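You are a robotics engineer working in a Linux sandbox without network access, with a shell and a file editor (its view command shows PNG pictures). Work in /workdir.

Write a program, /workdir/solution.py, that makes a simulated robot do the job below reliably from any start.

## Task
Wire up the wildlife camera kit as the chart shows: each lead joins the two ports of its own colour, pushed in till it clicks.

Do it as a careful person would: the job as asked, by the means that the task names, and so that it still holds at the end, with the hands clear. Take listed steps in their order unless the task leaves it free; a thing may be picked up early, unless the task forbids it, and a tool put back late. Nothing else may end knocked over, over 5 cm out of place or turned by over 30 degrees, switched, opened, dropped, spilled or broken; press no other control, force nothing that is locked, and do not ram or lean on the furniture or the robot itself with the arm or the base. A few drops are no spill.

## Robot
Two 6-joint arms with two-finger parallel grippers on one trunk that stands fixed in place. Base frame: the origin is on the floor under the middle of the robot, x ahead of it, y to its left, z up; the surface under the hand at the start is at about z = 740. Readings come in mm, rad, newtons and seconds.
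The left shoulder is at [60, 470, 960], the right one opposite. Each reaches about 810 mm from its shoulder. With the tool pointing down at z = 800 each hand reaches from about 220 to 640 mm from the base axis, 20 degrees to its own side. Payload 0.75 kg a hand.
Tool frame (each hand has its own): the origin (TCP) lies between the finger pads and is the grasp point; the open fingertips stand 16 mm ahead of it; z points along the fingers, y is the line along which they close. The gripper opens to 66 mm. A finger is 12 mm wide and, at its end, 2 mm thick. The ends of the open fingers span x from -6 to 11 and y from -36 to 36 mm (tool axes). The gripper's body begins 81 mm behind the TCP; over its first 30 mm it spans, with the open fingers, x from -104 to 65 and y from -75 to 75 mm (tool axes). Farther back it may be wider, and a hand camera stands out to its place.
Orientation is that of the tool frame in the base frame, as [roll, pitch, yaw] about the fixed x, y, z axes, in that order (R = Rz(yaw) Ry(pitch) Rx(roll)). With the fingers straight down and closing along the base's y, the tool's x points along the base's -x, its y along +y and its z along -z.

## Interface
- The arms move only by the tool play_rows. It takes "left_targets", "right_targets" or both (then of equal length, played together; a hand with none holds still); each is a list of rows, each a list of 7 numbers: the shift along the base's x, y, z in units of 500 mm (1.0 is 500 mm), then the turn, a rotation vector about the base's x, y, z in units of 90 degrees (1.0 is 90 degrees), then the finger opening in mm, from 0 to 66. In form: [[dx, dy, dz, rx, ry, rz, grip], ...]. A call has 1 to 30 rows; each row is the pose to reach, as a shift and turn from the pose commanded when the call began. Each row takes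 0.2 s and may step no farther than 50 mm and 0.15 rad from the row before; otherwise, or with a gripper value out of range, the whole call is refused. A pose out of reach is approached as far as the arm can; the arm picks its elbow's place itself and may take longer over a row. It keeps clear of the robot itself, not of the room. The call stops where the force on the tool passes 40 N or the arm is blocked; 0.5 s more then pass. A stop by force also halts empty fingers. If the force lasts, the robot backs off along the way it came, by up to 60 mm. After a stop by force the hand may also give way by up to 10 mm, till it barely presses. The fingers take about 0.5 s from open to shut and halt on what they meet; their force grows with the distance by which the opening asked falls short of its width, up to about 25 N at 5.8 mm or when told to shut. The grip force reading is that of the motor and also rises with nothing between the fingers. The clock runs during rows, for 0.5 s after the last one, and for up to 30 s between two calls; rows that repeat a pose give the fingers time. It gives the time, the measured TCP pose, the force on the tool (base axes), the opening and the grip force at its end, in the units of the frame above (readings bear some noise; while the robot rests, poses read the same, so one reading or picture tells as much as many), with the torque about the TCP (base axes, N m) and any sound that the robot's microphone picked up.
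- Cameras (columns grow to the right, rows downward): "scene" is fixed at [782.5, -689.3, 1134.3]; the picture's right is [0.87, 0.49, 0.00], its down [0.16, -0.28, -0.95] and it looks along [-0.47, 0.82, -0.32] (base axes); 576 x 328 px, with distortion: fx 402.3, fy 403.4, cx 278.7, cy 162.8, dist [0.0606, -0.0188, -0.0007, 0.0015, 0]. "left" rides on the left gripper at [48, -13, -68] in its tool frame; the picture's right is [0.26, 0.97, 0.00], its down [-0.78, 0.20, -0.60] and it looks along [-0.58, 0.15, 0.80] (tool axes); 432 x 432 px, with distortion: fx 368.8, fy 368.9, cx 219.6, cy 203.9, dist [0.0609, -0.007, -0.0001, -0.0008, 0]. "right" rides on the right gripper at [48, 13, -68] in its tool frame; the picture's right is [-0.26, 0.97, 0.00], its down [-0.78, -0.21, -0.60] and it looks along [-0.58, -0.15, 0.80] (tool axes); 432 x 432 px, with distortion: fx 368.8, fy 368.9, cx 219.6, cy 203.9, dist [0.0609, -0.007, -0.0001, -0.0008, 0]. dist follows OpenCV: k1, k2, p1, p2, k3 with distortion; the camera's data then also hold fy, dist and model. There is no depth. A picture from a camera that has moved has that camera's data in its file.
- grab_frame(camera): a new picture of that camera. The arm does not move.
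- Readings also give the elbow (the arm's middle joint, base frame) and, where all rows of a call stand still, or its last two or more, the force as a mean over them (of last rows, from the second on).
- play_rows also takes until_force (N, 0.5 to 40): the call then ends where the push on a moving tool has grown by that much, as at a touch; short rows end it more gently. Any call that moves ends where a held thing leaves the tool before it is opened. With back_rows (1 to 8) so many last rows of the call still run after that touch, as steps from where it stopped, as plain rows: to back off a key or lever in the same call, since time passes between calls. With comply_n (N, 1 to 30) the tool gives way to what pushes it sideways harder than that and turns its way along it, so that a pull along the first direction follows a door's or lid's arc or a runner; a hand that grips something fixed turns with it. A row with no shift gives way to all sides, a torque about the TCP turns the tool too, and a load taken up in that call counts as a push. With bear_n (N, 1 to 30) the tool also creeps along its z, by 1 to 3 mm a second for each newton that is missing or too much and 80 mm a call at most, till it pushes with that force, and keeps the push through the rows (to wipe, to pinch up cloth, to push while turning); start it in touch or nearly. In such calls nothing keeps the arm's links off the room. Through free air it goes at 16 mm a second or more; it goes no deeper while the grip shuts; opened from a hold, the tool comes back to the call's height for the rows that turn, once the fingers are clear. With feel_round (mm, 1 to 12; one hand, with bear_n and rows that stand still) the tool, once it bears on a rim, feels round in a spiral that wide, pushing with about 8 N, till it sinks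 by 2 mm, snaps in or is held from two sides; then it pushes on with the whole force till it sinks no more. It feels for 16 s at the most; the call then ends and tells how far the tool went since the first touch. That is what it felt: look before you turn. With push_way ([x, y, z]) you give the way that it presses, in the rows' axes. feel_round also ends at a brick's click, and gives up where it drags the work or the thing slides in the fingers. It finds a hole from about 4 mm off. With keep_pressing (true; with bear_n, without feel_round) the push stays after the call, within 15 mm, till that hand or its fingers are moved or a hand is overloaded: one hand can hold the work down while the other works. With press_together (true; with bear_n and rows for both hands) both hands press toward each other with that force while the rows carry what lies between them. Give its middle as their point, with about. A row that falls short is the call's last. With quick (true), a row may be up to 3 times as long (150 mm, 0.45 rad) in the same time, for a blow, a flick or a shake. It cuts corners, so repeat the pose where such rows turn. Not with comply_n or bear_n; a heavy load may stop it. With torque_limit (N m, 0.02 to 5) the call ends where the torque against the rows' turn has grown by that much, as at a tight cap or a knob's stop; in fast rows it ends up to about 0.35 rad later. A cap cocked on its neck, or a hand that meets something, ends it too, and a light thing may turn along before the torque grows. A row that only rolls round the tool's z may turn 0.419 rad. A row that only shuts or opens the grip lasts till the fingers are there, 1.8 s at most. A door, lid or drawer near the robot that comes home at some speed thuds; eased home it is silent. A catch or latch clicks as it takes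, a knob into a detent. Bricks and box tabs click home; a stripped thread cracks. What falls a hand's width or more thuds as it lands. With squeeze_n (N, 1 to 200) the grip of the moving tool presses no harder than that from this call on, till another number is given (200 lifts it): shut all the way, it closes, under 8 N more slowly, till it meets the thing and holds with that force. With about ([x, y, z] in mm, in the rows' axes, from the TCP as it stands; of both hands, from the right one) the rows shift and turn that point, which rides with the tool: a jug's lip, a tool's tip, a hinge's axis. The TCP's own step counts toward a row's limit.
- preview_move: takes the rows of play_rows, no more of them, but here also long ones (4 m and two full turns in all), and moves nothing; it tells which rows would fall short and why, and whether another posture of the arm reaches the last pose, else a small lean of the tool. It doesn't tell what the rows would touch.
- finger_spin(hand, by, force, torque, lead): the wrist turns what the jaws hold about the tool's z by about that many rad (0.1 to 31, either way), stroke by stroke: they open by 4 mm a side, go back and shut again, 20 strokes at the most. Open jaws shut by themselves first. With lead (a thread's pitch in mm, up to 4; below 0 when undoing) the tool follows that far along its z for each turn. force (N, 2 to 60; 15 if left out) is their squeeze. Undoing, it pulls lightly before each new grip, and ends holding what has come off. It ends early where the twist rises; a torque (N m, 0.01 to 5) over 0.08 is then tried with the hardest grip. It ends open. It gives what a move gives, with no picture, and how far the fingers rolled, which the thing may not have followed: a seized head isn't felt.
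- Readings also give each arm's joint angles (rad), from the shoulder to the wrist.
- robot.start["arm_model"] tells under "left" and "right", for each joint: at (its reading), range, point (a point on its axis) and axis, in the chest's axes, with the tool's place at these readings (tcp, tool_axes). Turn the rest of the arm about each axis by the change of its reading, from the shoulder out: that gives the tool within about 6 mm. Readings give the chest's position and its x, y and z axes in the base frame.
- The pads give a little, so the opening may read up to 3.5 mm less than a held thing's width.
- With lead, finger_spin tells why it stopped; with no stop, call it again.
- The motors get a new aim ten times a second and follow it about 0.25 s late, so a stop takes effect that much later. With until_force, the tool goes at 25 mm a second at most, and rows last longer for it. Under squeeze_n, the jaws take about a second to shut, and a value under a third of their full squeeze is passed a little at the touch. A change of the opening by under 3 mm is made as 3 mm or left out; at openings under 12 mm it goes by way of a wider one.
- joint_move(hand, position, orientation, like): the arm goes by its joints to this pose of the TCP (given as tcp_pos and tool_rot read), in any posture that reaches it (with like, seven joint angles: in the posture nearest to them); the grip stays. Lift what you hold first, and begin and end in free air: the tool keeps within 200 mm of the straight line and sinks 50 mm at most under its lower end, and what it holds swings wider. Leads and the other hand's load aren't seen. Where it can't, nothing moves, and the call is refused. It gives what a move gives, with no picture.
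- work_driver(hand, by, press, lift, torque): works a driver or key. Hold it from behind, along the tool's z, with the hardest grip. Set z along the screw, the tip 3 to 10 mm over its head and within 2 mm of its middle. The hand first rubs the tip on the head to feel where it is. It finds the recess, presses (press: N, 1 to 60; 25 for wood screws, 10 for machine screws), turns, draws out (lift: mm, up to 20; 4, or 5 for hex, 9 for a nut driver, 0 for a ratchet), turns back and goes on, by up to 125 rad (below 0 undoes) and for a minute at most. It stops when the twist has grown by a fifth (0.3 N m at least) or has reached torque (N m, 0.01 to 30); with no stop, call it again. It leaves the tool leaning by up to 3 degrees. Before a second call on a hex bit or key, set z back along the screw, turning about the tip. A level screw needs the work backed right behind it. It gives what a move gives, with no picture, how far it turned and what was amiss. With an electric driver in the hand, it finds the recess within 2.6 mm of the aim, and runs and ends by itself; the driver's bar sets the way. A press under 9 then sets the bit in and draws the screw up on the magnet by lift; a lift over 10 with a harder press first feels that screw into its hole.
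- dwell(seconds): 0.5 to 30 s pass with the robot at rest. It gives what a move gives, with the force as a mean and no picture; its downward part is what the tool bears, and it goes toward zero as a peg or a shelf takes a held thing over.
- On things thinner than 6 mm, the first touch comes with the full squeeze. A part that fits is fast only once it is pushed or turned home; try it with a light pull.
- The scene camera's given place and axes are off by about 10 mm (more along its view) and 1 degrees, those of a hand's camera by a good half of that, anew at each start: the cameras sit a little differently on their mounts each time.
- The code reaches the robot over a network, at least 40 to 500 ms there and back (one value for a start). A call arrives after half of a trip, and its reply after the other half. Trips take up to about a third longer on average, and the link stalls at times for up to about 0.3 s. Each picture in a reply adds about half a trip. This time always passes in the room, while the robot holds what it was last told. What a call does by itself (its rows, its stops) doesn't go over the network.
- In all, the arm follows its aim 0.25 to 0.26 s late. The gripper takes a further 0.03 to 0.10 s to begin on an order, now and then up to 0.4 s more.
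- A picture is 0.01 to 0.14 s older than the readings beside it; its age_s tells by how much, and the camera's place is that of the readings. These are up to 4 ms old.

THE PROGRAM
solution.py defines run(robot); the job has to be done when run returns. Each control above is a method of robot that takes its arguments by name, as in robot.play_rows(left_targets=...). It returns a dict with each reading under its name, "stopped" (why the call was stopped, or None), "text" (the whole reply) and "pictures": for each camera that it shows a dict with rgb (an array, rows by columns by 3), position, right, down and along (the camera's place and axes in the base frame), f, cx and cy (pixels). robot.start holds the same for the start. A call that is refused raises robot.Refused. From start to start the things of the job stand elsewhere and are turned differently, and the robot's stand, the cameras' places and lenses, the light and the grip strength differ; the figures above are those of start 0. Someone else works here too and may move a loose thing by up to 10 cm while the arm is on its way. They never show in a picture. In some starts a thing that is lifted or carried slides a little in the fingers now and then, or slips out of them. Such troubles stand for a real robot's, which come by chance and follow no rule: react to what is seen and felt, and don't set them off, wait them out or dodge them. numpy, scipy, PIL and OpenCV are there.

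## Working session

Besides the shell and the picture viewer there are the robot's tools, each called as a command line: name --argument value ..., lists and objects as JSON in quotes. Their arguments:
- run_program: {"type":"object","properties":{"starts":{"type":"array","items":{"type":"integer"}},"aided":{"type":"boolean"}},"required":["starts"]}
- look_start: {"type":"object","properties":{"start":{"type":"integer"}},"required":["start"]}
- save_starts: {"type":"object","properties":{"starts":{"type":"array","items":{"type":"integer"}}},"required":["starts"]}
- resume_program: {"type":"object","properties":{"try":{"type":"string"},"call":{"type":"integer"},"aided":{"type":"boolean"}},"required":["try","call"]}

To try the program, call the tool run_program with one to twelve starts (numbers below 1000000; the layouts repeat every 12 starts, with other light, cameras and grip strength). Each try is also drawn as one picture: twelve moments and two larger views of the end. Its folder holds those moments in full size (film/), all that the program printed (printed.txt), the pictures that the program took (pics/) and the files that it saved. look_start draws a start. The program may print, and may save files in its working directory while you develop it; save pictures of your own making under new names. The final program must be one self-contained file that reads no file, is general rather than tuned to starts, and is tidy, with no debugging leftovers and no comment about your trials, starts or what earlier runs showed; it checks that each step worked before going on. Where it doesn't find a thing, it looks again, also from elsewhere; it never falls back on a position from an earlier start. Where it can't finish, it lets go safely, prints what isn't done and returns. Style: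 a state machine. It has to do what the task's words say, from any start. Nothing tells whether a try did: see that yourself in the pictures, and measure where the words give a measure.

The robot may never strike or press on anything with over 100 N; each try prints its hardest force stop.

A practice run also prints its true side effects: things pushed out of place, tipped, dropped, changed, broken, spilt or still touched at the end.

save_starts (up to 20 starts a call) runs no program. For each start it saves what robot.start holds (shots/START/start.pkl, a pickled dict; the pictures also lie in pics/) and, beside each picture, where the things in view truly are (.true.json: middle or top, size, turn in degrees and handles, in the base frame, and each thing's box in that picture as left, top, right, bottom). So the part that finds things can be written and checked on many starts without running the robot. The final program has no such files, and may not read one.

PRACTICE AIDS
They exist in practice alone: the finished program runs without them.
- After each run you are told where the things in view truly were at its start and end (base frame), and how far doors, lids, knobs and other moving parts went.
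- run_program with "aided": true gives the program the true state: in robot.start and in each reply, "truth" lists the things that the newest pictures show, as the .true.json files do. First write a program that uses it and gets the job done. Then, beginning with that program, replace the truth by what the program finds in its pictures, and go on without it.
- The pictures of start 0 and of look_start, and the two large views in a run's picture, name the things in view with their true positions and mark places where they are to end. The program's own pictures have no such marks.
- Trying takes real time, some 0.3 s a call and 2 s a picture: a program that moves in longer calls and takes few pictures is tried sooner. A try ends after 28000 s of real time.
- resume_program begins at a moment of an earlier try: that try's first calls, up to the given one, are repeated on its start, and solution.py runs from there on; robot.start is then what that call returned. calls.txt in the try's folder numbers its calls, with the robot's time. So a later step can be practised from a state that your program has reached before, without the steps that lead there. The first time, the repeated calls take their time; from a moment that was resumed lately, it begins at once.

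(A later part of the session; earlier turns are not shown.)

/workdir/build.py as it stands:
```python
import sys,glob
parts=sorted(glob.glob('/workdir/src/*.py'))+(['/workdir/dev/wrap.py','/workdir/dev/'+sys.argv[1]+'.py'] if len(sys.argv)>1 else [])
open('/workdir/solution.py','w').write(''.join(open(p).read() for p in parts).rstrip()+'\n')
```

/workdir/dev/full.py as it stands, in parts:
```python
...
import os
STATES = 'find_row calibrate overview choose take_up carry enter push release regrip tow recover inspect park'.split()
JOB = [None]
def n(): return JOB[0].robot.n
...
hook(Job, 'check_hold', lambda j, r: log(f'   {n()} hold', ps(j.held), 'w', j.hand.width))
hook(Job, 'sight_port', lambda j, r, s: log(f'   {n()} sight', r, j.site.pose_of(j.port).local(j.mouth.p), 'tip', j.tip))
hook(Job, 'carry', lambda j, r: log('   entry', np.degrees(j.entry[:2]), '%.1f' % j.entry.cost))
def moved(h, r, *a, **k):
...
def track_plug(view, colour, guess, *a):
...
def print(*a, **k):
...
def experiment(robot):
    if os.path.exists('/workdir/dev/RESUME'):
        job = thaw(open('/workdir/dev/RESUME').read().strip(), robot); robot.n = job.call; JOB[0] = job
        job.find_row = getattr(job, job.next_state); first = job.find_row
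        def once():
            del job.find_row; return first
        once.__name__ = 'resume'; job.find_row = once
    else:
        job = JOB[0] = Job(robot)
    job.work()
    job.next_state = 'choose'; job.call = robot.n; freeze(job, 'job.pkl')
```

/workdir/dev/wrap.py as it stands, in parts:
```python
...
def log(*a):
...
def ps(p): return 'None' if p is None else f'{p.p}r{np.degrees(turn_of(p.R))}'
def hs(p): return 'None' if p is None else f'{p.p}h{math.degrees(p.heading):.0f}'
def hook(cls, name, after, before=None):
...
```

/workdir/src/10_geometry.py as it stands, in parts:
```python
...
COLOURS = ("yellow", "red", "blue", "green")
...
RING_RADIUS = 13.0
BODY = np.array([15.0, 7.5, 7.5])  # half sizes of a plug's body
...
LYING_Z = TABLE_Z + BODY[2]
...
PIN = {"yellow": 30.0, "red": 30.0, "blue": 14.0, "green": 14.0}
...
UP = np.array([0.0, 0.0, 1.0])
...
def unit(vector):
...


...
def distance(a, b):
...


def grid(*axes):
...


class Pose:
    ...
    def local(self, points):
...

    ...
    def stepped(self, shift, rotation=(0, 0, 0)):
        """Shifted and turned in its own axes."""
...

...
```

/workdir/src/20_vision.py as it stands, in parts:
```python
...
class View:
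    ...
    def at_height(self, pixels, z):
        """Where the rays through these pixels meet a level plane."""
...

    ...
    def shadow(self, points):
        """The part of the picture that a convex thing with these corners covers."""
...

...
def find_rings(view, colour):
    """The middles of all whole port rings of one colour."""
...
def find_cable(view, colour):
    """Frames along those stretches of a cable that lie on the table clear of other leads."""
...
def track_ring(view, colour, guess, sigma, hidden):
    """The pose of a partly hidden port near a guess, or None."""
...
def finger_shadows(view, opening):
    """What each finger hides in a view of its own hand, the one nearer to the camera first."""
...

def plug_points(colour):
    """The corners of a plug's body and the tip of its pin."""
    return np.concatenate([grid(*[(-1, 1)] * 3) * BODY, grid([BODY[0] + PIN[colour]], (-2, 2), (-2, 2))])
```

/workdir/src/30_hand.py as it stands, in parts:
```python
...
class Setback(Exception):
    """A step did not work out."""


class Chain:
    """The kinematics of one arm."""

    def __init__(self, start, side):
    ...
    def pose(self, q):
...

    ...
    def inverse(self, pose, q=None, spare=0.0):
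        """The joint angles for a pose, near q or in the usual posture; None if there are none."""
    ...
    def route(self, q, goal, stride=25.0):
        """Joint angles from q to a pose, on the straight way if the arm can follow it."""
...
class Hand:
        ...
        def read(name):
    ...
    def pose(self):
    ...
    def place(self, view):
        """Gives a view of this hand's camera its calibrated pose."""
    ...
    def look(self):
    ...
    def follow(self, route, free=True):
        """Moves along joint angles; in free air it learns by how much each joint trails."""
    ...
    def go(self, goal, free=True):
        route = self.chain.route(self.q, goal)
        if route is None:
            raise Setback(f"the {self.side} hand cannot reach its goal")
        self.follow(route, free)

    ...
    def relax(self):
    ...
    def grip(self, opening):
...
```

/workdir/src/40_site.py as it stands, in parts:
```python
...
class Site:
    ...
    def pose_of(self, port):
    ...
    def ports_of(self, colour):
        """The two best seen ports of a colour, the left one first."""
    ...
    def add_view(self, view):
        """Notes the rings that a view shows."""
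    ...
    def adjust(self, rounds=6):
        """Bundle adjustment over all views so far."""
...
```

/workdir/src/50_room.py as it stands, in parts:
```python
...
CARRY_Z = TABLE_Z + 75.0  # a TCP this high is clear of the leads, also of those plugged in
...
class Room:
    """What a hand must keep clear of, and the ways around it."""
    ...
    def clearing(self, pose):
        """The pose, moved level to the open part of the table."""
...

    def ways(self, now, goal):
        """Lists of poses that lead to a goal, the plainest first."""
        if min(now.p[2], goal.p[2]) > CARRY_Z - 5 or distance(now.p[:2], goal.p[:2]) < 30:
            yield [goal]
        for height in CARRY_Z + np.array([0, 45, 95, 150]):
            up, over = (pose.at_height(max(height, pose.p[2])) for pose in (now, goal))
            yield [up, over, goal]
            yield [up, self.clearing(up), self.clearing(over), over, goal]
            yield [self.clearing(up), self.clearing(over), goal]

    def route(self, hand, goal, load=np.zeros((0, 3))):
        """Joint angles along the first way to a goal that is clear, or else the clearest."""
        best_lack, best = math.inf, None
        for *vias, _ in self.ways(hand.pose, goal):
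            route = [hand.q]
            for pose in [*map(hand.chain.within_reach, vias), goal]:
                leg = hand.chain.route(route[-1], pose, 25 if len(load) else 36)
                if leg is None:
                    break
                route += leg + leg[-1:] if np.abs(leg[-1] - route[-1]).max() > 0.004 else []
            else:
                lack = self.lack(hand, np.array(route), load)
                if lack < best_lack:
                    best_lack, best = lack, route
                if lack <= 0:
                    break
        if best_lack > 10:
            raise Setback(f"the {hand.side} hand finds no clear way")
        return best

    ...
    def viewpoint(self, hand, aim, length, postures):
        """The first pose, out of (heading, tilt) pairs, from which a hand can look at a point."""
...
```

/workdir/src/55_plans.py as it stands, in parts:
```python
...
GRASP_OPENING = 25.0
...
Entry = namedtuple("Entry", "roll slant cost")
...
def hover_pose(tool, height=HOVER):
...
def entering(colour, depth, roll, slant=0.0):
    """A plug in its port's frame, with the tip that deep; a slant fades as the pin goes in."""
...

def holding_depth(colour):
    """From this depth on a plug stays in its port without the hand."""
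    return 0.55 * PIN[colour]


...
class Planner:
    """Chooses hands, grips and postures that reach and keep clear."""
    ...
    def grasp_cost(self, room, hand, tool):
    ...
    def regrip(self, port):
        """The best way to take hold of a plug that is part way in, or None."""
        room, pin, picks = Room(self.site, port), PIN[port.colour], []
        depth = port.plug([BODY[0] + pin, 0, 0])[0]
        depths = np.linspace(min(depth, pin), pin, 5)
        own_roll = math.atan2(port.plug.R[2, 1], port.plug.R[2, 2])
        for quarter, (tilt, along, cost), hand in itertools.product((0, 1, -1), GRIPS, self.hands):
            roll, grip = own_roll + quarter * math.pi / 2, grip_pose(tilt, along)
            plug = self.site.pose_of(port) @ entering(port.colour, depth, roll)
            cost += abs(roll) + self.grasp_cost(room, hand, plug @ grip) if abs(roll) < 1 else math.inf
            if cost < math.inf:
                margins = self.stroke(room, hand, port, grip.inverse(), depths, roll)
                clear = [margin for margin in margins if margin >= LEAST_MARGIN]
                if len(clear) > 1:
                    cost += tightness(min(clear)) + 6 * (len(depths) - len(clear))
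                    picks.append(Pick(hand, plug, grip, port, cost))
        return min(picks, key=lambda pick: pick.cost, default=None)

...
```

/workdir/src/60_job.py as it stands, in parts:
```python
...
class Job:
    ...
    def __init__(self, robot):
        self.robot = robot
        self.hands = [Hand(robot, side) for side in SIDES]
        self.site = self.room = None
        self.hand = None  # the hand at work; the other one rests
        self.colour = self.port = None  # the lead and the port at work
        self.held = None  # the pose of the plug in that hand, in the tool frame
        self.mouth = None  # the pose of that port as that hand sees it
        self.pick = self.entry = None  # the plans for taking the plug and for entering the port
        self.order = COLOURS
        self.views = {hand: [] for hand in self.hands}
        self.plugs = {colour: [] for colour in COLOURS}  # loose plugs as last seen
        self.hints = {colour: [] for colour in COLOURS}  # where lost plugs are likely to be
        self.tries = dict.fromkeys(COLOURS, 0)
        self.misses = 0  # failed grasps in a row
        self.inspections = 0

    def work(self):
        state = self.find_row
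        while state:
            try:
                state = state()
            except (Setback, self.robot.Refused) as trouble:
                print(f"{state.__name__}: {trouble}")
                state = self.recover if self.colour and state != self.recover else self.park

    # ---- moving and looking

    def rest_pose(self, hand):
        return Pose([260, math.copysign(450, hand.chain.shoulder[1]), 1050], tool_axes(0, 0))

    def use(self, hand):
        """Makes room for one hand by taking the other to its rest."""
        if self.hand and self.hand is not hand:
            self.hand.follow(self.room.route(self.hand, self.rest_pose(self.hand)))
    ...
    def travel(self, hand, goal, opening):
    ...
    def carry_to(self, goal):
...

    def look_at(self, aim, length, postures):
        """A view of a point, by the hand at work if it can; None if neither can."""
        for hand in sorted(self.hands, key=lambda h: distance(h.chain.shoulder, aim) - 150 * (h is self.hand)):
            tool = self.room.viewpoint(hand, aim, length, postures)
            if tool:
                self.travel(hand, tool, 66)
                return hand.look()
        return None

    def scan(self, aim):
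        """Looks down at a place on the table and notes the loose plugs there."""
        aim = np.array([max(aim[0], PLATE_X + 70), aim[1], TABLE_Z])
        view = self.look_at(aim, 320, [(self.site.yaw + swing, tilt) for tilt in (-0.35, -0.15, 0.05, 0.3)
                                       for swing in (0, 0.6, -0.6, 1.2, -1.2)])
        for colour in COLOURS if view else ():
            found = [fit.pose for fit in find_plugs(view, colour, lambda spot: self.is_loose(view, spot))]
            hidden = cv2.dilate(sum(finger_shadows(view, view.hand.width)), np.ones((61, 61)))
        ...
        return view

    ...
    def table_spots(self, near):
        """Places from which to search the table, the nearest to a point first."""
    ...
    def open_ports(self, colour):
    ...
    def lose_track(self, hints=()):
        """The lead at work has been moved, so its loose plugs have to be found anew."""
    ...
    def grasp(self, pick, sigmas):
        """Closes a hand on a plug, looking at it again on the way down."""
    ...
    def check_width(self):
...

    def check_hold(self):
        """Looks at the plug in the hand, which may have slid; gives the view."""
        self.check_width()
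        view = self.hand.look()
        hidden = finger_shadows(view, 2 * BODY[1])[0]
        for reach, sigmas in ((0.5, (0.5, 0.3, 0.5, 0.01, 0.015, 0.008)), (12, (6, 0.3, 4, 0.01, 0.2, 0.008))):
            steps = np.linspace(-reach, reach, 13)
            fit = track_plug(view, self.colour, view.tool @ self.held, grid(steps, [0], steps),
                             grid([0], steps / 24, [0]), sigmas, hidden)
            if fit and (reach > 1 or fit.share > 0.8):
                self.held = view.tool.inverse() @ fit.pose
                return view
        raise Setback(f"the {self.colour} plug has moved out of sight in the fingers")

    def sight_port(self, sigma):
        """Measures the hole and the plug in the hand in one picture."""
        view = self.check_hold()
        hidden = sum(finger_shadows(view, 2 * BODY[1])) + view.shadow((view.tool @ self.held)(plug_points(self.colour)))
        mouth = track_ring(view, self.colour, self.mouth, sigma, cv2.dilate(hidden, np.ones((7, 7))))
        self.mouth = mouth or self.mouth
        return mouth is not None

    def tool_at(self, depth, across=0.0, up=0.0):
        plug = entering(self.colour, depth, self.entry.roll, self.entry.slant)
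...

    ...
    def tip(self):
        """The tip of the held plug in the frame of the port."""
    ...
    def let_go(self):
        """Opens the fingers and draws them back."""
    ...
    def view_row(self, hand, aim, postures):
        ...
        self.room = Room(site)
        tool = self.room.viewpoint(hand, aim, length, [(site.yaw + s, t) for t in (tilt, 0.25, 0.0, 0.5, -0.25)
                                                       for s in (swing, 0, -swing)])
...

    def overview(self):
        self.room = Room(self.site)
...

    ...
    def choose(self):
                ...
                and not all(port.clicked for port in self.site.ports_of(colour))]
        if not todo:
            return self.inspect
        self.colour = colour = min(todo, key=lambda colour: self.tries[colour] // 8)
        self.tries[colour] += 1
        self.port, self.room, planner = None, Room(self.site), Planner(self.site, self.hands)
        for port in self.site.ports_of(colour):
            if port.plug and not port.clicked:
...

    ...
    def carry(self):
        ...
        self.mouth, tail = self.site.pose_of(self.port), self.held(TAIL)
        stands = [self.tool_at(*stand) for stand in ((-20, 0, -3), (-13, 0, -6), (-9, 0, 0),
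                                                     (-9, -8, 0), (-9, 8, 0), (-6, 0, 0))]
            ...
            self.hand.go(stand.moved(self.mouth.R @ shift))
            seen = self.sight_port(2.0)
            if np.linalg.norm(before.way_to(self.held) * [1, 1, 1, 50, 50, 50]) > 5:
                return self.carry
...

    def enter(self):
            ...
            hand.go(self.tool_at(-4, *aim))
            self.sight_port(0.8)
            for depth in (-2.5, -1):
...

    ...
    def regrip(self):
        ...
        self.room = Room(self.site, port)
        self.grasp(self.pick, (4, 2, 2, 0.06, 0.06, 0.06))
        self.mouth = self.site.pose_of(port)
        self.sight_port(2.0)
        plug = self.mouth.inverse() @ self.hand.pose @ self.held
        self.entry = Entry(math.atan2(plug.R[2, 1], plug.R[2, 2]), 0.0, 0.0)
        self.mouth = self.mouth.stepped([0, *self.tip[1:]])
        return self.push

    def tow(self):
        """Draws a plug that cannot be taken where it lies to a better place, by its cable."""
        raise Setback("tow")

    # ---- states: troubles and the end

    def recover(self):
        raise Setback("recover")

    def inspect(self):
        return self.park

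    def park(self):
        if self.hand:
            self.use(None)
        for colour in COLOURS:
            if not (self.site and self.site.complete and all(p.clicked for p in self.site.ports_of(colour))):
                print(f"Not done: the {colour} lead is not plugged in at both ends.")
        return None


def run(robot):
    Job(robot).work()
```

View /tmp/a.png

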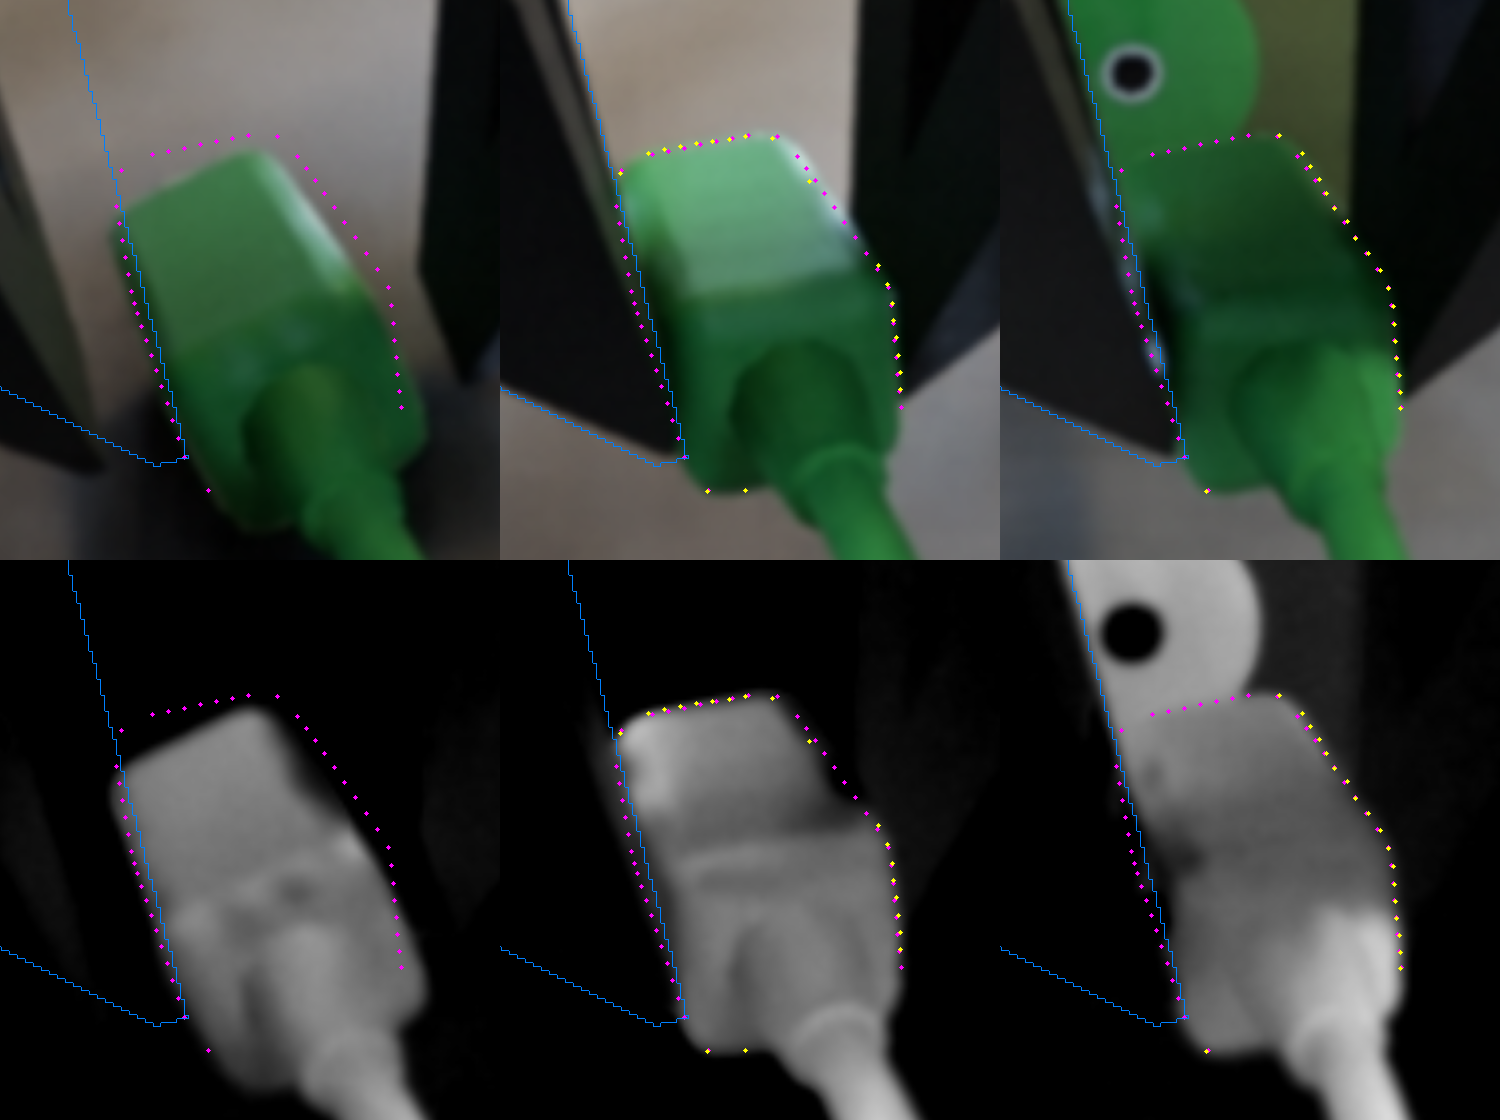

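```bash
cd /workdir && python3 - <<'EOF'
p='/workdir/src/60_job.py'; s=open(p).read()
def rep(a,b):
    global s
    assert s.count(a)==1,(s.count(a),a)
    s=s.replace(a,b)
rep(s[s.index("    def work(self):"):s.index("    # ---- moving and looking")],'''    def work(self):
        state = self.find_row
        after_trouble = {self.find_row: self.report, self.calibrate: self.park, self.overview: self.choose,
                         self.recover: self.free_hand, self.free_hand: self.park, self.park: self.report}
        while state:
            try:
                state = state()
            except (Setback, self.robot.Refused) as trouble:
                print(f"Setback in {state.__name__}: {trouble}")
                state = after_trouble.get(state, self.recover)

''')
rep(s[s.index("    def look_at(self"):s.index("    def scan(self")],'''    def look_with(self, hand, aim, length, postures):
        """A view of a point, or None if the hand cannot get one."""
        tool = self.room.viewpoint(hand, aim, length, postures)
        if tool is None:
            return None
        try:
            self.travel(hand, tool, 66)
        except NoWay:
            return None
        return hand.look()

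    def look_at(self, aim, length, postures):
        """The same with the nearer hand, or with the one at work if that is not much farther."""
        hands = sorted(self.hands, key=lambda h: distance(h.chain.shoulder, aim) - 150 * (h is self.hand))
        return next(filter(None, (self.look_with(hand, aim, length, postures) for hand in hands)), None)

''')
rep(s[s.index("        tool = self.room.viewpoint(hand, aim, length, [(site.yaw"):s.index("    def overview")],'''        view = self.look_with(hand, aim, length, [(site.yaw + s, t) for t in (tilt, 0.25, 0.0, 0.5, -0.25)
                                                  for s in (swing, 0, -swing)])
        if view:
            self.views[hand].append(view)
            site.add_view(view)
            site.adjust(3)

''')
rep(s[s.index("    def check_hold(self):"):s.index("    def tool_at(self")],'''    def check_hold(self):
        """Looks at the plug in the hand, which may have slid; gives the view."""
        self.check_width()
        view, fits = self.hand.look(), []
        hidden = finger_shadows(view, 2 * BODY[1])[0] + ring_shadow(view, self.site.pose_of(self.port))
        for reach, sigmas in ((0.5, (0.7, 0.3, 0.7, 0.01, 0.015, 0.008)), (12, (6, 0.3, 4, 0.01, 0.2, 0.008))):
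            if not fits or fits[0].share < 0.85:
                steps = np.linspace(-reach, reach, 13)
                fit = track_plug(view, self.colour, view.tool @ self.held, grid(steps, [0], steps),
                                 grid([0], steps / 24, [0]), sigmas, hidden)
                fits += [fit] if fit and fit.share > (fits[0].share + 0.1 if fits else 0) else []
        if fits:
            self.held = view.tool.inverse() @ fits[-1].pose
        return view

    def sight_port(self, view, sigma):
        """Measures the hole in a view of the hand that holds the plug."""
        hidden = sum(finger_shadows(view, 2 * BODY[1]), view.shadow((view.tool @ self.held)(plug_points(self.colour))))
        mouth = track_ring(view, self.colour, self.mouth, sigma, cv2.dilate(hidden, np.ones((7, 7))))
        self.mouth = mouth or self.mouth
        return mouth is not None

''')
rep("((-20, 0, -3), (-13, 0, -6),","((-24, 0, -4), (-18, 0, -6), (-13, 0, -6),")
rep("seen = self.sight_port(2.0)","seen = self.sight_port(self.check_hold(), 2.0)")
rep("self.sight_port(0.8)","self.sight_port(hand.look(), 0.8)")
rep("        self.sight_port(2.0)\n","        self.sight_port(self.check_hold(), 2.0)\n")
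rep('''        self.port, self.room, planner = None, Room(self.site), Planner(self.site, self.hands)
''','''        self.port = self.mouth = None
        self.room, planner = Room(self.site), Planner(self.site, self.hands)
''')
rep('''        self.grasp(self.pick, (4, 2, 2, 0.06, 0.06, 0.06))
''','''        try:
            self.grasp(self.pick, (4, 2, 2, 0.06, 0.06, 0.06))
        except Setback:
            self.doubted = [port]
            raise
''')
rep("        self.inspections = 0\n","        self.doubted = []  # ports that have to be looked at\n        self.inspections = 0\n")
rep('''        if not todo:
            return self.inspect
''','''        if not todo and self.inspections < 3:
            self.doubted, self.inspections = self.site.row, self.inspections + 1
        if self.doubted:
            return self.inspect
        if not todo:
            return self.park
''')
rep(s[s.index("    def tow(self):"):s.index("def run(robot)")],'''    def tow(self):
        """Draws a plug that cannot be taken where it lies to a better place, by its cable."""
        self.misses, plan = 0, self.plan_tow()
        if plan is None:
            self.lose_track()
            raise Setback(f"no hand can get at the {self.colour} lead")
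        hand = plan.hand
        self.travel(hand, hover_pose(plan.pinch), GRASP_OPENING)
        self.lose_track([plan.place.p])
        self.touch_down(plan.pinch)
        hand.grip(0)
        if hand.width < 2:
            raise Setback(f"the fingers missed the {self.colour} cable")
        hand.follow(hand.chain.route(hand.q, plan.pinch.moved(18 * UP)) or [hand.q])
        hand.follow(self.room.route(hand, plan.drop.moved(18 * UP), low=True))
        hand.go(plan.drop.moved(3 * UP))
        self.let_go()
        return self.choose

    def plan_tow(self):
        """Looks along the lead, from its loose end on, till there is a way to tow it."""
        ports, planner, cable = self.site.ports_of(self.colour), Planner(self.site, self.hands), []
        start = ([plug.p for plug in self.plugs[self.colour]] + self.hints[self.colour] + [ports[0].p])[0]
        for spot in [start] + self.table_spots(start):
            view = self.scan(spot)
            cable += find_cable(view, self.colour) if view else []
            ends = [plug.p for plug in self.plugs[self.colour]]
            for end, port in itertools.product(ends, self.open_ports(self.colour)):
                plan = planner.tow(port, end, cable)
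                if plan:
                    return plan
        # A plug that is not in sight is taken to lie beyond the farthest stretch of its cable.
        for piece in sorted(cable, key=lambda piece: -min(distance(piece.p, port.p) for port in ports))[:1]:
            end = piece.p + 50 * unit((piece.p - ports[0].p) * [1, 1, 0])
            return planner.tow(self.open_ports(self.colour)[0], end, cable)
        return None

    def touch_down(self, tool):
        """Lowers the open fingers in small steps till their tips rest on the table."""
        hand = self.hand
        hand.go(tool.moved(12 * UP))
        for height in range(5, -10, -2):
            hand.go(tool.moved(height * UP), free=height > 3)
            if hand.pose.p[2] - tool.p[2] - height > 2:
                break
        hand.relax()

    # ---- states: troubles and the end

    def recover(self):
        """Lets go of whatever the hand has, in its port or on the table."""
        hand = self.hand
        if self.held is not None and 11 < hand.width < 19:
            if self.mouth and self.tip[0] > 3.5 and np.linalg.norm(self.tip[1:]) < 5:
                return self.release
            if self.mouth and np.linalg.norm(self.tip) < 12:
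                hand.go(self.tool_at(-8, *self.tip[1:]), free=False)
            self.lay_down()
        return self.free_hand

    def lay_down(self):
        """Puts the plug in the hand down where it can be taken anew."""
        hand, planner = self.hand, Planner(self.site, self.hands)
        plug = hand.pose @ self.held
        if plug.p[2] > LYING_Z + 12:
            front = self.site.pose_of(self.port).at_height(LYING_Z)
            places = [self.room.clearing(front.stepped([-100, y, 0], [0, 0, yaw]))
                      for yaw in (0, 0.6, -0.6) for y in (0, 60, -60)]
            tools = [place.moved(3 * UP) @ self.held.inverse() for place in places]
            tool = min(tools, key=lambda tool: planner.grasp_cost(self.room, hand, tool))
            self.carry_to(tool.moved(30 * UP))
            hand.go(tool, free=False)

    def free_hand(self):
        """Opens the fingers, gets clear, and notes what has to be looked at again."""
        hand = self.hand
        self.lose_track([hand.pose.p] if hand.opening == 0 else [])
        if self.port and self.port.plug and self.port not in self.doubted:
            self.doubted.append(self.port)
        if hand.opening == 0 or hand.pose.p[2] < CARRY_Z - 15:
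            self.let_go()
        return self.choose

    def inspect(self):
        """Looks whether the plugs are in their ports, and how deep."""
        self.room, sound = Room(self.site), True
        while self.doubted:
            port = self.doubted.pop()
            if port.plug:
                self.colour = port.colour
                self.inspect_port(port)
                sound &= port.clicked
        if sound and self.inspections:
            self.inspections = math.inf
        return self.choose

    def inspect_port(self, port):
        mouth, pin = self.site.pose_of(port), PIN[port.colour]
        for swing in (0.5, -0.5, 0.0):
            view = self.look_at(mouth([-15, 0, 0]), 190, [(self.site.yaw + s, tilt) for tilt in (-0.1, 0.15, 0.4)
                                                          for s in (swing, 0, -swing)])
            if view is None:
                continue
            if any(distance(middle, port.p) < 12 for middle in find_rings(view, port.colour)):
                port.plug, port.clicked = None, False
                self.lose_track([port.p])
                return
            fit = track_plug(view, port.colour, mouth @ port.plug, grid(np.arange(-pin, pin, 2), *[(-2, 0, 2)] * 2),
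                             grid(np.arange(-0.8, 0.8, 0.2), [0], [0]), (10, 1.5, 1.5, 0.5, 0.03, 0.03),
                             sum(finger_shadows(view, view.hand.width), ring_shadow(view, mouth)))
            if fit:
                plug = mouth.inverse() @ fit.pose
                depth = plug([BODY[0] + pin, 0, 0])[0]
                port.clicked &= depth > pin - 4
                port.plug = entering(port.colour, pin if port.clicked else depth, roll_of(plug))
                return

    def park(self):
        """Opens the hand at work if it is still shut, and takes it to its rest."""
        if self.hand and self.hand.opening == 0:
            self.hand.grip(GRASP_OPENING)
        self.use(None)
        return self.report

    def report(self):
        for colour in COLOURS:
            if not (self.site and self.site.complete and all(p.clicked for p in self.site.ports_of(colour))):
                print(f"Not done: the {colour} lead is not plugged in at both ends.")
        return None


''')
rep("self.entry = Entry(math.atan2(plug.R[2, 1], plug.R[2, 2]), 0.0, 0.0)","self.entry = Entry(roll_of(plug), 0.0, 0.0)")
open(p,'w').write(s)

p='/workdir/src/55_plans.py'; s=open(p).read()
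rep("own_roll = math.atan2(port.plug.R[2, 1], port.plug.R[2, 2])","own_roll = roll_of(port.plug)")
rep("def holding_depth(colour):",'''def roll_of(plug):
    return math.atan2(plug.R[2, 1], plug.R[2, 2])


def holding_depth(colour):''')
open(p,'w').write(s)

p='/workdir/src/20_vision.py'; s=open(p).read()
rep("def plug_points(colour):",'''def ring_shadow(view, port):
    """Where the ring of a port lies in a view: there a plug has no outline."""
    angles = np.linspace(0, math.tau, 16, endpoint=False)
    rim = port((RING_RADIUS + 1.5) * np.column_stack([0 * angles, np.cos(angles), np.sin(angles)]))
    return view.shadow(rim) * (view.pose.local(rim)[:, 2].min() > 20)


def plug_points(colour):''')
open(p,'w').write(s)

p='/workdir/src/30_hand.py'; s=open(p).read()
rep('''    """A step did not work out."""
''','''    """A step did not work out."""


class NoWay(Setback):
    """A hand cannot get to a pose; it has not moved."""
''')
rep('raise Setback(f"the {self.side} hand cannot reach its goal")','raise NoWay(f"the {self.side} hand cannot reach its goal")')
open(p,'w').write(s)

p='/workdir/src/50_room.py'; s=open(p).read()
rep('raise Setback(f"the {hand.side} hand finds no clear way")','raise NoWay(f"the {hand.side} hand finds no clear way")')
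rep('''    def ways(self, now, goal):
        """Lists of poses that lead to a goal, the plainest first."""
        if min(''','''    def ways(self, now, goal, low):
        """Lists of poses that lead to a goal, the plainest first."""
        if low or min(''')
rep("def route(self, hand, goal, load=np.zeros((0, 3))):","def route(self, hand, goal, load=np.zeros((0, 3)), low=False):")
rep("self.ways(hand.pose, goal):","self.ways(hand.pose, goal, low):")
open(p,'w').write(s)

p='/workdir/dev/full.py'; s=open(p).read()
rep("tow recover inspect park","tow recover free_hand inspect park report")
rep("lambda j, r, s: log(f'   {n()} sight'","lambda j, r, v, s: log(f'   {n()} sight'")
rep("hook(Job, 'carry'","hook(Job, 'inspect_port', lambda j, r, p: log(f'   {n()} inspected', p.colour, ps(p.plug), p.clicked))\nhook(Job, 'plan_tow', lambda j, r: log(f'   {n()} tow', r and (r.hand.side, ps(r.pinch), ps(r.drop), hs(r.place))))\nhook(Job, 'release', lambda j, r: log(f'   {n()} released', ps(j.port.plug), j.port.clicked))\nhook(Job, 'carry'")
rep(s[s.index("        job.find_row = getattr"):s.index("    else:")],'''        first = getattr(job, job.next_state)
        def resume():
            del job.find_row; return first
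        job.find_row = resume
''')
open(p,'w').write(s)
EOF
python3 build.py full && python3 -c "import solution"
```

```text
(no output)
```

run_program --starts '[5]' --aided true

```text
start 5: the program ran to its end; ended at 744 s after 616 calls; force stops 4, the hardest at 54 N; side effects: none; picture: runs/021_start5/film.png
truly, at the start (base frame, mm): blue lead middle [260.0, -36.0, 744.0]; blue plug middle [260.0, 121.0, 747.0], turned -93.0 degrees; blue plug middle [260.0, -193.0, 747.0], turned -90.0 degrees; yellow lead middle [305.0, 30.0, 743.0]; yellow plug middle [269.0, 242.0, 747.0], turned -87.0 degrees; yellow plug middle [340.0, -182.0, 747.0], turned -80.0 degrees; red lead middle [377.0, -50.0, 744.0]; red plug middle [377.0, 115.0, 747.0], turned -89.0 degrees; red plug middle [377.0, -215.0, 747.0], turned -94.0 degrees; green lead middle [429.0, -28.0, 743.0]; green plug middle [415.0, 178.0, 747.0], turned -93.0 degrees; green plug middle [443.0, -235.0, 747.0], turned -90.0 degrees
truly, at the end (base frame, mm): blue lead middle [388.0, -149.0, 768.0]; blue plug middle [467.0, -73.0, 776.0], turned -121.0 degrees; blue plug middle [467.0, -230.0, 776.0], turned 108.0 degrees; yellow lead middle [372.0, 132.0, 757.0]; yellow plug middle [475.0, 250.0, 776.0], turned -5.0 degrees; yellow plug middle [475.0, 19.0, 776.0], turned 108.0 degrees; red lead middle [423.0, 13.0, 770.0]; red plug middle [475.0, 125.0, 776.0], turned -91.0 degrees; red plug middle [475.0, -27.0, 776.0], turned 72.0 degrees; green lead middle [420.0, -191.0, 771.0]; green plug middle [467.0, -119.0, 776.0], turned -51.0 degrees; green plug middle [467.0, -355.0, 776.0], turned 90.0 degrees
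Setback in take_up: the fingers did not get round the green plug
Setback in push: the red plug is not squarely in the fingers
Setback in push: the red plug is not squarely in the fingers
Setback in push: the red plug is not squarely in the fingers
Setback in push: the red plug is not squarely in the fingers
Setback in take_up: the fingers did not get round the yellow plug
calls 616 sim 744 real 855 s cpu 38
```

```bash
cd /workdir
wc -l runs/021_start5/log.txt; awk '/overview/{f=1} f' runs/021_start5/log.txt | grep -v scan | sed -n 1,175p | cut -c1-190
```

```text
958 runs/021_start5/log.txt
[36 48s] overview  right
   plugs {'yellow': ['[268.5 233.2 749. ]h99', '[ 339.4 -173.3  747.8]h-80'], 'red': ['[375.7 105.9 747.8]h91', '[ 377.8 -206.2  747.3]h-89'], 'blue': ['[258.6 119.6 747. ]h90', '[ 258.8 -19
[48 67s] choose  left
   pick green right [ 443.3 -233.9  748.8]h-86 grip [-9.9 -2.6 15.2]r[  5.6 148.7  20.9] port [ 480.  -354.9  776. ] cost 3.4
[48 67s] take_up green left
     52 track [-5.4  0.3 -1.3]r[ 1.   0.6 -0.4] sh 0.95 n 38 rms 0.38
     54 track [ 0.1 -0.1 -0.6]r[ 1.3  0.3 -0.2] sh 0.88 n 37 rms 0.32
     56 track [-0.1  0.3 -0. ]r[-0.1 -0.1  1.5] sh 0.88 n 37 rms 0.54
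     58 track [ 1.2  1.  -0.8]r[ 0.2 -0.9 -3.2] sh 0.90 n 38 rms 0.41
>> Setback in take_up: the fingers did not get round the green plug
[58 82s] recover green right
[58 82s] free_hand green right
[61 86s] choose green right
   pick green right [ 446.  -234.1  748.2]h-88 grip [-9.9 -2.6 15.2]r[  5.6 148.7  20.9] port [ 480.  -354.9  776. ] cost 4.2
[69 102s] take_up green right
     71 track [-5.6  0.7 -1.2]r[0.7 0.6 0.2] sh 0.97 n 39 rms 0.40
     73 track [ 0.5 -0.2 -0.6]r[ 1.5 -1.4 -0. ] sh 0.90 n 38 rms 0.36
     75 track [ 0.2  0.2 -0.4]r[ 0.1 -0.1 -0.1] sh 1.00 n 42 rms 0.51
     77 track [-0.5 -0.1  0.5]r[-0.4  0.9 -0.3] sh 0.88 n 38 rms 0.31
   78 grasped [-3.  -0.  18.3]r[   0. -149.    0.] w 14.1 wanted [-0.9 -1.7 18.2]r[  -5.6 -148.7  -20.9]
     80 track [0.8 0.1 2.4]r[ 0.  -1.3  0.1] sh 0.74 n 20 rms 0.42
     80 track [ 2.1 -0.1  1.6]r[-0.1 -3.6  0.3] sh 0.77 n 20 rms 0.36
   80 hold [-4.9  0.1 16.6]r[  -0.1 -150.3    0. ] w 14.1
[80 116s] carry green right
     82 tip [-22.2   1.1  -3.1] F [-3.6 -2.2  1.8] w 14.1 
     83 track [-0.1 -0.1  0.1]r[ 0.1 -0.5 -0.4] sh 1.00 n 19 rms 0.35
   83 hold [-4.9 -0.  16.5]r[   0.5 -150.8    0. ] w 14.1
   83 sight True [-0.9  1.8 -1.5] tip [-21.4  -0.9  -1.9]
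   entry [-15.   0.] 0.6
[83 123s] enter green right
     84 tip [-4.8 -0.   1.2] F [-4.2 -3.1  1.5] w 14.1 
     85 tip [-4.4 -0.   0.5] F [-2.6 -0.6  1.8] w 14.1 
   86 sight True [-1.   1.4 -1.6] tip [-4.   0.  -0.2]
     87 tip [-2.2 -0.1  0.8] F [-3.4 -1.7  2.8] w 14.1 
     88 tip [-1.2 -0.6 -0.1] F [-3.3 -1.8  3.4] w 14.1 
     89 tip [ 1.   0.4 -0.3] F [-8.3 -3.1  5.2] w 14.1 
     90 tip [ 1.2  0.2 -0.9] F [-14.2  -4.2   9.1] w 13.9 
     91 tip [3.4 0.5 0.6] F [-6.7 -2.4 -3.4] w 13.9 ff 3
     92 tip [5.6 0.4 0.4] F [-9.2 -2.3  1.9] w 13.9 ff 6
[92 131s] push green right
     93 tip [ 8.5 -0.3 -0.1] F [-13.5  -4.7   7.3] w 13.9 ff 2
     94 tip [ 9.7 -0.4 -0.2] F [-15.7  -4.5   8.6] w 13.9 ff 2
     95 tip [10.2 -0.5 -0.2] F [-17.4  -4.9   8.6] w 13.9 ff 2
     96 tip [11.1 -0.1 -0.2] F [-16.8  -3.6   9.3] w 13.9 ff 4
     97 tip [12.2 -0.3 -0.3] F [-15.3  -2.7   5.3] w 13.9 ff 7
  !![98 play_rows] heard: snap
     98 tip [14.1 -0.2 -0.3] F [-18.9  -2.5   6.3] w 13.9 ff 10
[98 137s] release green right
     99 tip [13.8 -0.3 -0.1] F [-0.6 -0.8 -0.3] w 13.9 ff 0
     100 tip [13.7 -0.3 -0. ] F [-0.5  0.  -1. ] w 13.9 ff 0
   102 released [-15.   0.   0.]r[-15.   0.   0.] True
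[102 142s] choose green right
   pick green right [401.2 -14.7 747.3]h80 grip [-8.3 -0.  14. ]r[  0. 160.   0.] port [ 479.4 -118.3  775.9] cost 0.3
[104 145s] take_up green right
     106 track [ 0.2  0.8 -0.6]r[-1.4  0.9 -0.6] sh 1.00 n 41 rms 0.24
     108 track [ 0.4  0.2 -0.4]r[ 0.5 -1.6  0.3] sh 0.98 n 44 rms 0.38
     110 track [ 0.   0.2 -0.6]r[ 0.4 -1.   0. ] sh 0.98 n 45 rms 0.38
     112 track [-0.3 -0.4  0.5]r[-1.3 -0.1  0.2] sh 0.79 n 38 rms 0.41
   113 grasped [-4.2  0.  14.2]r[   0.  -160.3    0. ] w 13.9 wanted [-3.  0. 16.]r[   0. -160.    0.]
     115 track [ 0.2 -0.   0.1]r[-0.3  0.1  0.5] sh 1.00 n 29 rms 0.27
   115 hold [-4.4 -0.  14.2]r[  -0.7 -160.2   -0.3] w 13.9
[115 155s] carry green right
     117 tip [-23.7  -1.1  -4. ] F [-4.1 -4.5  1.2] w 13.9 
     118 track [-0.3  0.   0.2]r[-0.1  0.4  0.1] sh 1.00 n 29 rms 0.26
   118 hold [-4.3 -0.  13.9]r[  -0.9 -159.8   -0.4] w 13.9
   118 sight True [-1.2  1.4 -0.6] tip [-22.6  -2.3  -4. ]
   entry [0. 0.] 0.0
[118 162s] enter green right
     119 tip [-5.7 -0.6 -1.2] F [-4.5 -5.4  1.1] w 13.9 
     120 tip [-4.5  0.5 -0.5] F [-5.1 -5.2  1.8] w 13.9 
   121 sight True [-1.2  1.  -0.7] tip [-4.2  1.1 -1. ]
     122 tip [-1.5  0.7  0.2] F [-4.4 -4.3  1.6] w 13.9 
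     123 tip [-0.5  0.3  0.1] F [-5.1 -5.4  1.3] w 13.9 
     124 tip [ 0.5  0.5 -0.1] F [-4.7 -5.2  0.6] w 13.9 
     125 tip [ 1.3  0.8 -0.4] F [-6.1 -4.2  5. ] w 13.9 
     126 tip [ 3.8 -0.3  0.6] F [ 3.9  7.4 -5.3] w 13.9 ff 3
     127 tip [ 5.9 -0.1  0.6] F [-9.5 -4.7  0.8] w 13.9 ff 6
[127 170s] push green right
     128 tip [ 7.7 -0.  -0.3] F [-10.3  -6.    4.7] w 13.9 ff 2
     129 tip [ 8.1  0.1 -0.3] F [-11.8  -8.8   5.7] w 13.9 ff 2
     130 tip [ 9.3 -0.2 -0.5] F [-14.5  -8.4   5. ] w 13.9 ff 4
     131 tip [ 9.6 -0.2 -0.5] F [-13.8  -6.2   2.3] w 13.9 ff 7
     132 tip [ 9.6 -0.4 -0.5] F [-16.3  -6.2   2.3] w 13.9 ff 10
     133 tip [11.3 -0.2 -0.4] F [-16.8  -5.8   2.7] w 13.9 ff 12
     134 tip [12.  -0.2 -0.5] F [-18.8  -7.5   2.5] w 13.9 ff 12
  !![135 play_rows] heard: snap
     135 tip [14.4 -0.4 -0.7] F [-19.6  -6.    2.6] w 13.9 ff 14
[135 178s] release green right
     136 tip [14.2 -0.2 -0.3] F [-3.7 -4.1 -1.9] w 13.9 ff 0
     137 tip [14.2 -0.2 -0.3] F [-3.3 -4.6 -1.6] w 13.9 ff 0
   139 released [-15.   0.   0.]r[0. 0. 0.] True
[139 183s] choose green right
   pick red right [ 377.  -206.6  747.9]h-89 grip [-8.3 -0.  14. ]r[  0. 160.   0.] port [478.8 -26.1 776.3] cost 0.3
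[139 183s] take_up red right
     141 track [-3.9  0.6 -1.3]r[ 1.1  1.5 -0.7] sh 1.00 n 40 rms 0.22
     143 track [-0.2  0.  -0.3]r[-0.  -0.4  0.1] sh 1.00 n 45 rms 0.23
     145 track [ 0.  -0.1 -0.2]r[-0.1 -0.8  0.1] sh 1.00 n 46 rms 0.19
     147 track [ 0.5 -0.2 -0.2]r[-0.6 -1.7  0.3] sh 0.98 n 46 rms 0.35
   148 grasped [-4.3 -0.  15.1]r[   0.  -161.6    0. ] w 13.9 wanted [-3.  0. 16.]r[   0. -160.    0.]
     150 track [ 0.3 -0.1  0.1]r[-0.1  0.3  0.2] sh 0.93 n 27 rms 0.37
   150 hold [-4.5 -0.1 15.1]r[  -0.3 -161.4   -0.2] w 13.9
[150 195s] carry red right
     154 tip [-23.6  -0.5  -4.6] F [ 5.7  7.1 -3.2] w 13.9 
     155 track [-0.1 -0.1  0.3]r[-0.1 -0.  -0.6] sh 1.00 n 30 rms 0.29
   155 hold [-4.5 -0.2 14.8]r[   0.5 -161.4   -0.4] w 13.9
   155 sight True [-0.8  0.8 -0.1] tip [-22.8  -1.7  -4.6]
   entry [0. 0.] 0.0
[155 212s] enter red right
     156 tip [-4.5 -3.1 -1. ] F [-5.7 -7.9  0.9] w 13.9 
     157 tip [-3.8 -0.3 -0.5] F [-4.1 -7.2  1.4] w 13.9 
   158 sight True [-1.   0.3 -0.6] tip [-3.5  0.2 -0.7]
     159 tip [-3.2  0.2 -0.2] F [ 6.7  9.3 -4.1] w 13.9 
     160 tip [-1.9 -0.5 -0. ] F [ 3.6  5.4 -2.7] w 13.9 
     161 tip [ 0.9  0.2 -0.8] F [-5.3 -7.9  1.3] w 13.9 
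     162 tip [ 1.3  1.  -0.8] F [-6.4 -7.8  2.8] w 13.9 
     163 tip [2.4 0.4 0.1] F [ 4.2  9.1 -2.6] w 13.9 ff 3
     164 tip [ 6.5 -0.3  1.5] F [-1.1  4.2 -3.6] w 13.9 ff 6
[164 220s] push red right
     165 tip [11.  -0.1 -0. ] F [-8.7 -9.5  2.2] w 13.9 ff 2
     166 tip [12.5  0.  -0.2] F [-12.2 -12.3   4.2] w 13.9 ff 2
     167 tip [12.9  0.2 -0.6] F [-14.3 -14.7   5.5] w 13.9 ff 2
     168 tip [17.3 -0.1 -0.6] F [0.3 8.  0.3] w 13.9 ff 4
     169 tip [18.4  0.1 -0.7] F [-15.  -12.5   3.9] w 13.9 ff 4
     170 tip [18.5  0.  -0.9] F [-16.4 -12.1   2.8] w 13.9 ff 7
     171 tip [19.2 -0.1 -1. ] F [-10.7   0.2   1.4] w 13.9 ff 10
     172 tip [19.6 -0.1 -1.2] F [-17.1  -6.9  -1.5] w 13.9 ff 12
     173 tip [20.2 -0.1 -1.2] F [-25.3 -13.2   0.6] w 13.9 ff 14
     174 tip [20.6 -0.1 -1.2] F [-24.8 -10.   -2.6] w 13.9 ff 17
     175 tip [21.3 -0.2 -1.2] F [-22.2  -4.3  -1.3] w 13.9 ff 20
  !![176 play_rows] stops so far: 1 | stopped in row 2 (right hand): the arm was blocked; the commanded pose is now the measured one
     176 tip [23.2  0.1 -0.4] F [-1.8 -2.3 -0.4] w 13.9 ff 22
  !![177 play_rows] stops so far: 2 | stopped in row 3 (right hand): the arm was blocked; the commanded pose is now the measured one
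     177 tip [23.3 -0.  -1. ] F [-1.9 -2.1  0.5] w 13.9 ff 22
  !![178 play_rows] stops so far: 3 | stopped in row 3 (right hand): the arm was blocked; the commanded pose is now the measured one
     178 tip [24.9  0.3 -0.8] F [-2.1 -3.7 -0.8] w 13.9 ff 22
  !![179 play_rows] stops so far: 4 | stopped in row 3 (right hand): the arm was blocked; the commanded pose is now the measured one
     179 tip [25.   0.2 -1. ] F [-0.7 -1.8  0.3] w 13.9 ff 22
  !![180 play_rows] stops so far: 5 | stopped in row 3 (right hand): the arm was blocked; the commanded pose is now the measured one
     180 tip [26.2  0.4 -0.7] F [-2.3 -2.6  0.7] w 13.9 ff 22
  !![181 play_rows] stops so far: 6, the hardest at 40 N | stopped in row 3 (right hand): the force on the tool passed its limit at 40 N (the readings are from after the stop); the commanded
     181 tip [26.4  0.1 -1.2] F [-0.7 -1.1  1.4] w 13.9 ff 22
  !![182 play_rows] heard: snap | stops so far: 6, the hardest at 40 N
     182 tip [31.5 -0.6 -1.3] F [-13.2  10.3 -12.3] w 13.9 ff 22
[182 241s] release red right
  !![183 play_rows] stops so far: 6, the hardest at 40 N
     183 tip [31.1 -0.2 -0.7] F [ 1.5  2.9 -5.8] w 13.9 ff 0
  !![184 play_rows] stops so far: 6, the hardest at 40 N
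     184 tip [31.1 -0.2 -0.7] F [ 3.4  4.5 -6.3] w 13.9 ff 0
  !![185 play_rows] stops so far: 6, the hardest at 40 N
  !![186 play_rows] stops so far: 6, the hardest at 40 N
   186 released [-15.   0.   0.]r[0. 0. 0.] True
[186 246s] choose red right
  !![187 play_rows] stops so far: 6, the hardest at 40 N
  !![188 joint_move] stops so far: 6, the hardest at 40 N
  !![189 play_rows] stops so far: 6, the hardest at 40 N
   pick red left [376.2  57.1 747.8]h83 grip [-8.3  1.3 14.7]r[ -2.  159.6 -11.2] port [478.4 127.1 776.1] cost 1.1
[190 255s] take_up red left
  !![191 play_rows] stops so far: 6, the hardest at 40 N
     192 track [-0.8  1.1 -0.1]r[-0.9  2.   0. ] sh 1.00 n 44 rms 0.19
  !![193 play_rows] stops so far: 6, the hardest at 40 N
     194 track [ 0.2 -0.1 -0.3]r[-0.4 -1.  -0.4] sh 1.00 n 46 rms 0.35
  !![195 play_rows] stops so far: 6, the hardest at 40 N
     196 track [-0.1  0.2 -0.3]r[0.  0.1 0. ] sh 1.00 n 47 rms 0.28
  !![197 play_rows] stops so far: 6, the hardest at 40 N
     198 track [ 0.2 -0.2  0. ]r[ 0.2 -1.1 -0. ] sh 1.00 n 48 rms 0.28
  !![199 play_rows] stops so far: 6, the hardest at 40 N
   199 grasped [-2.7  0.  17.2]r[   0.  -161.3    0. ] w 14.1 wanted [-2.7  0.7 16.7]r[   2.  -159.6   11.2]
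  !![200 play_rows] stops so far: 6, the hardest at 40 N
     201 track [0.8 0.5 2.7]r[-0.2 -0.7  0.5] sh 0.89 n 33 rms 0.44
   201 hold [-4.3  0.5 14.9]r[  -0.7 -162.    -0.2] w 14.1
[201 267s] carry red left
  !![202 play_rows] stops so far: 6, the hardest at 40 N
  !![203 play_rows] stops so far: 6, the hardest at 40 N
     203 tip [-25.7  -4.3  -2.2] F [ 3.2 -9.  -4.5] w 14.1 
     204 track [-0.4  0.   0.4]r[-0.1 -0.3  0.8] sh 0.88 n 35 rms 0.37
```

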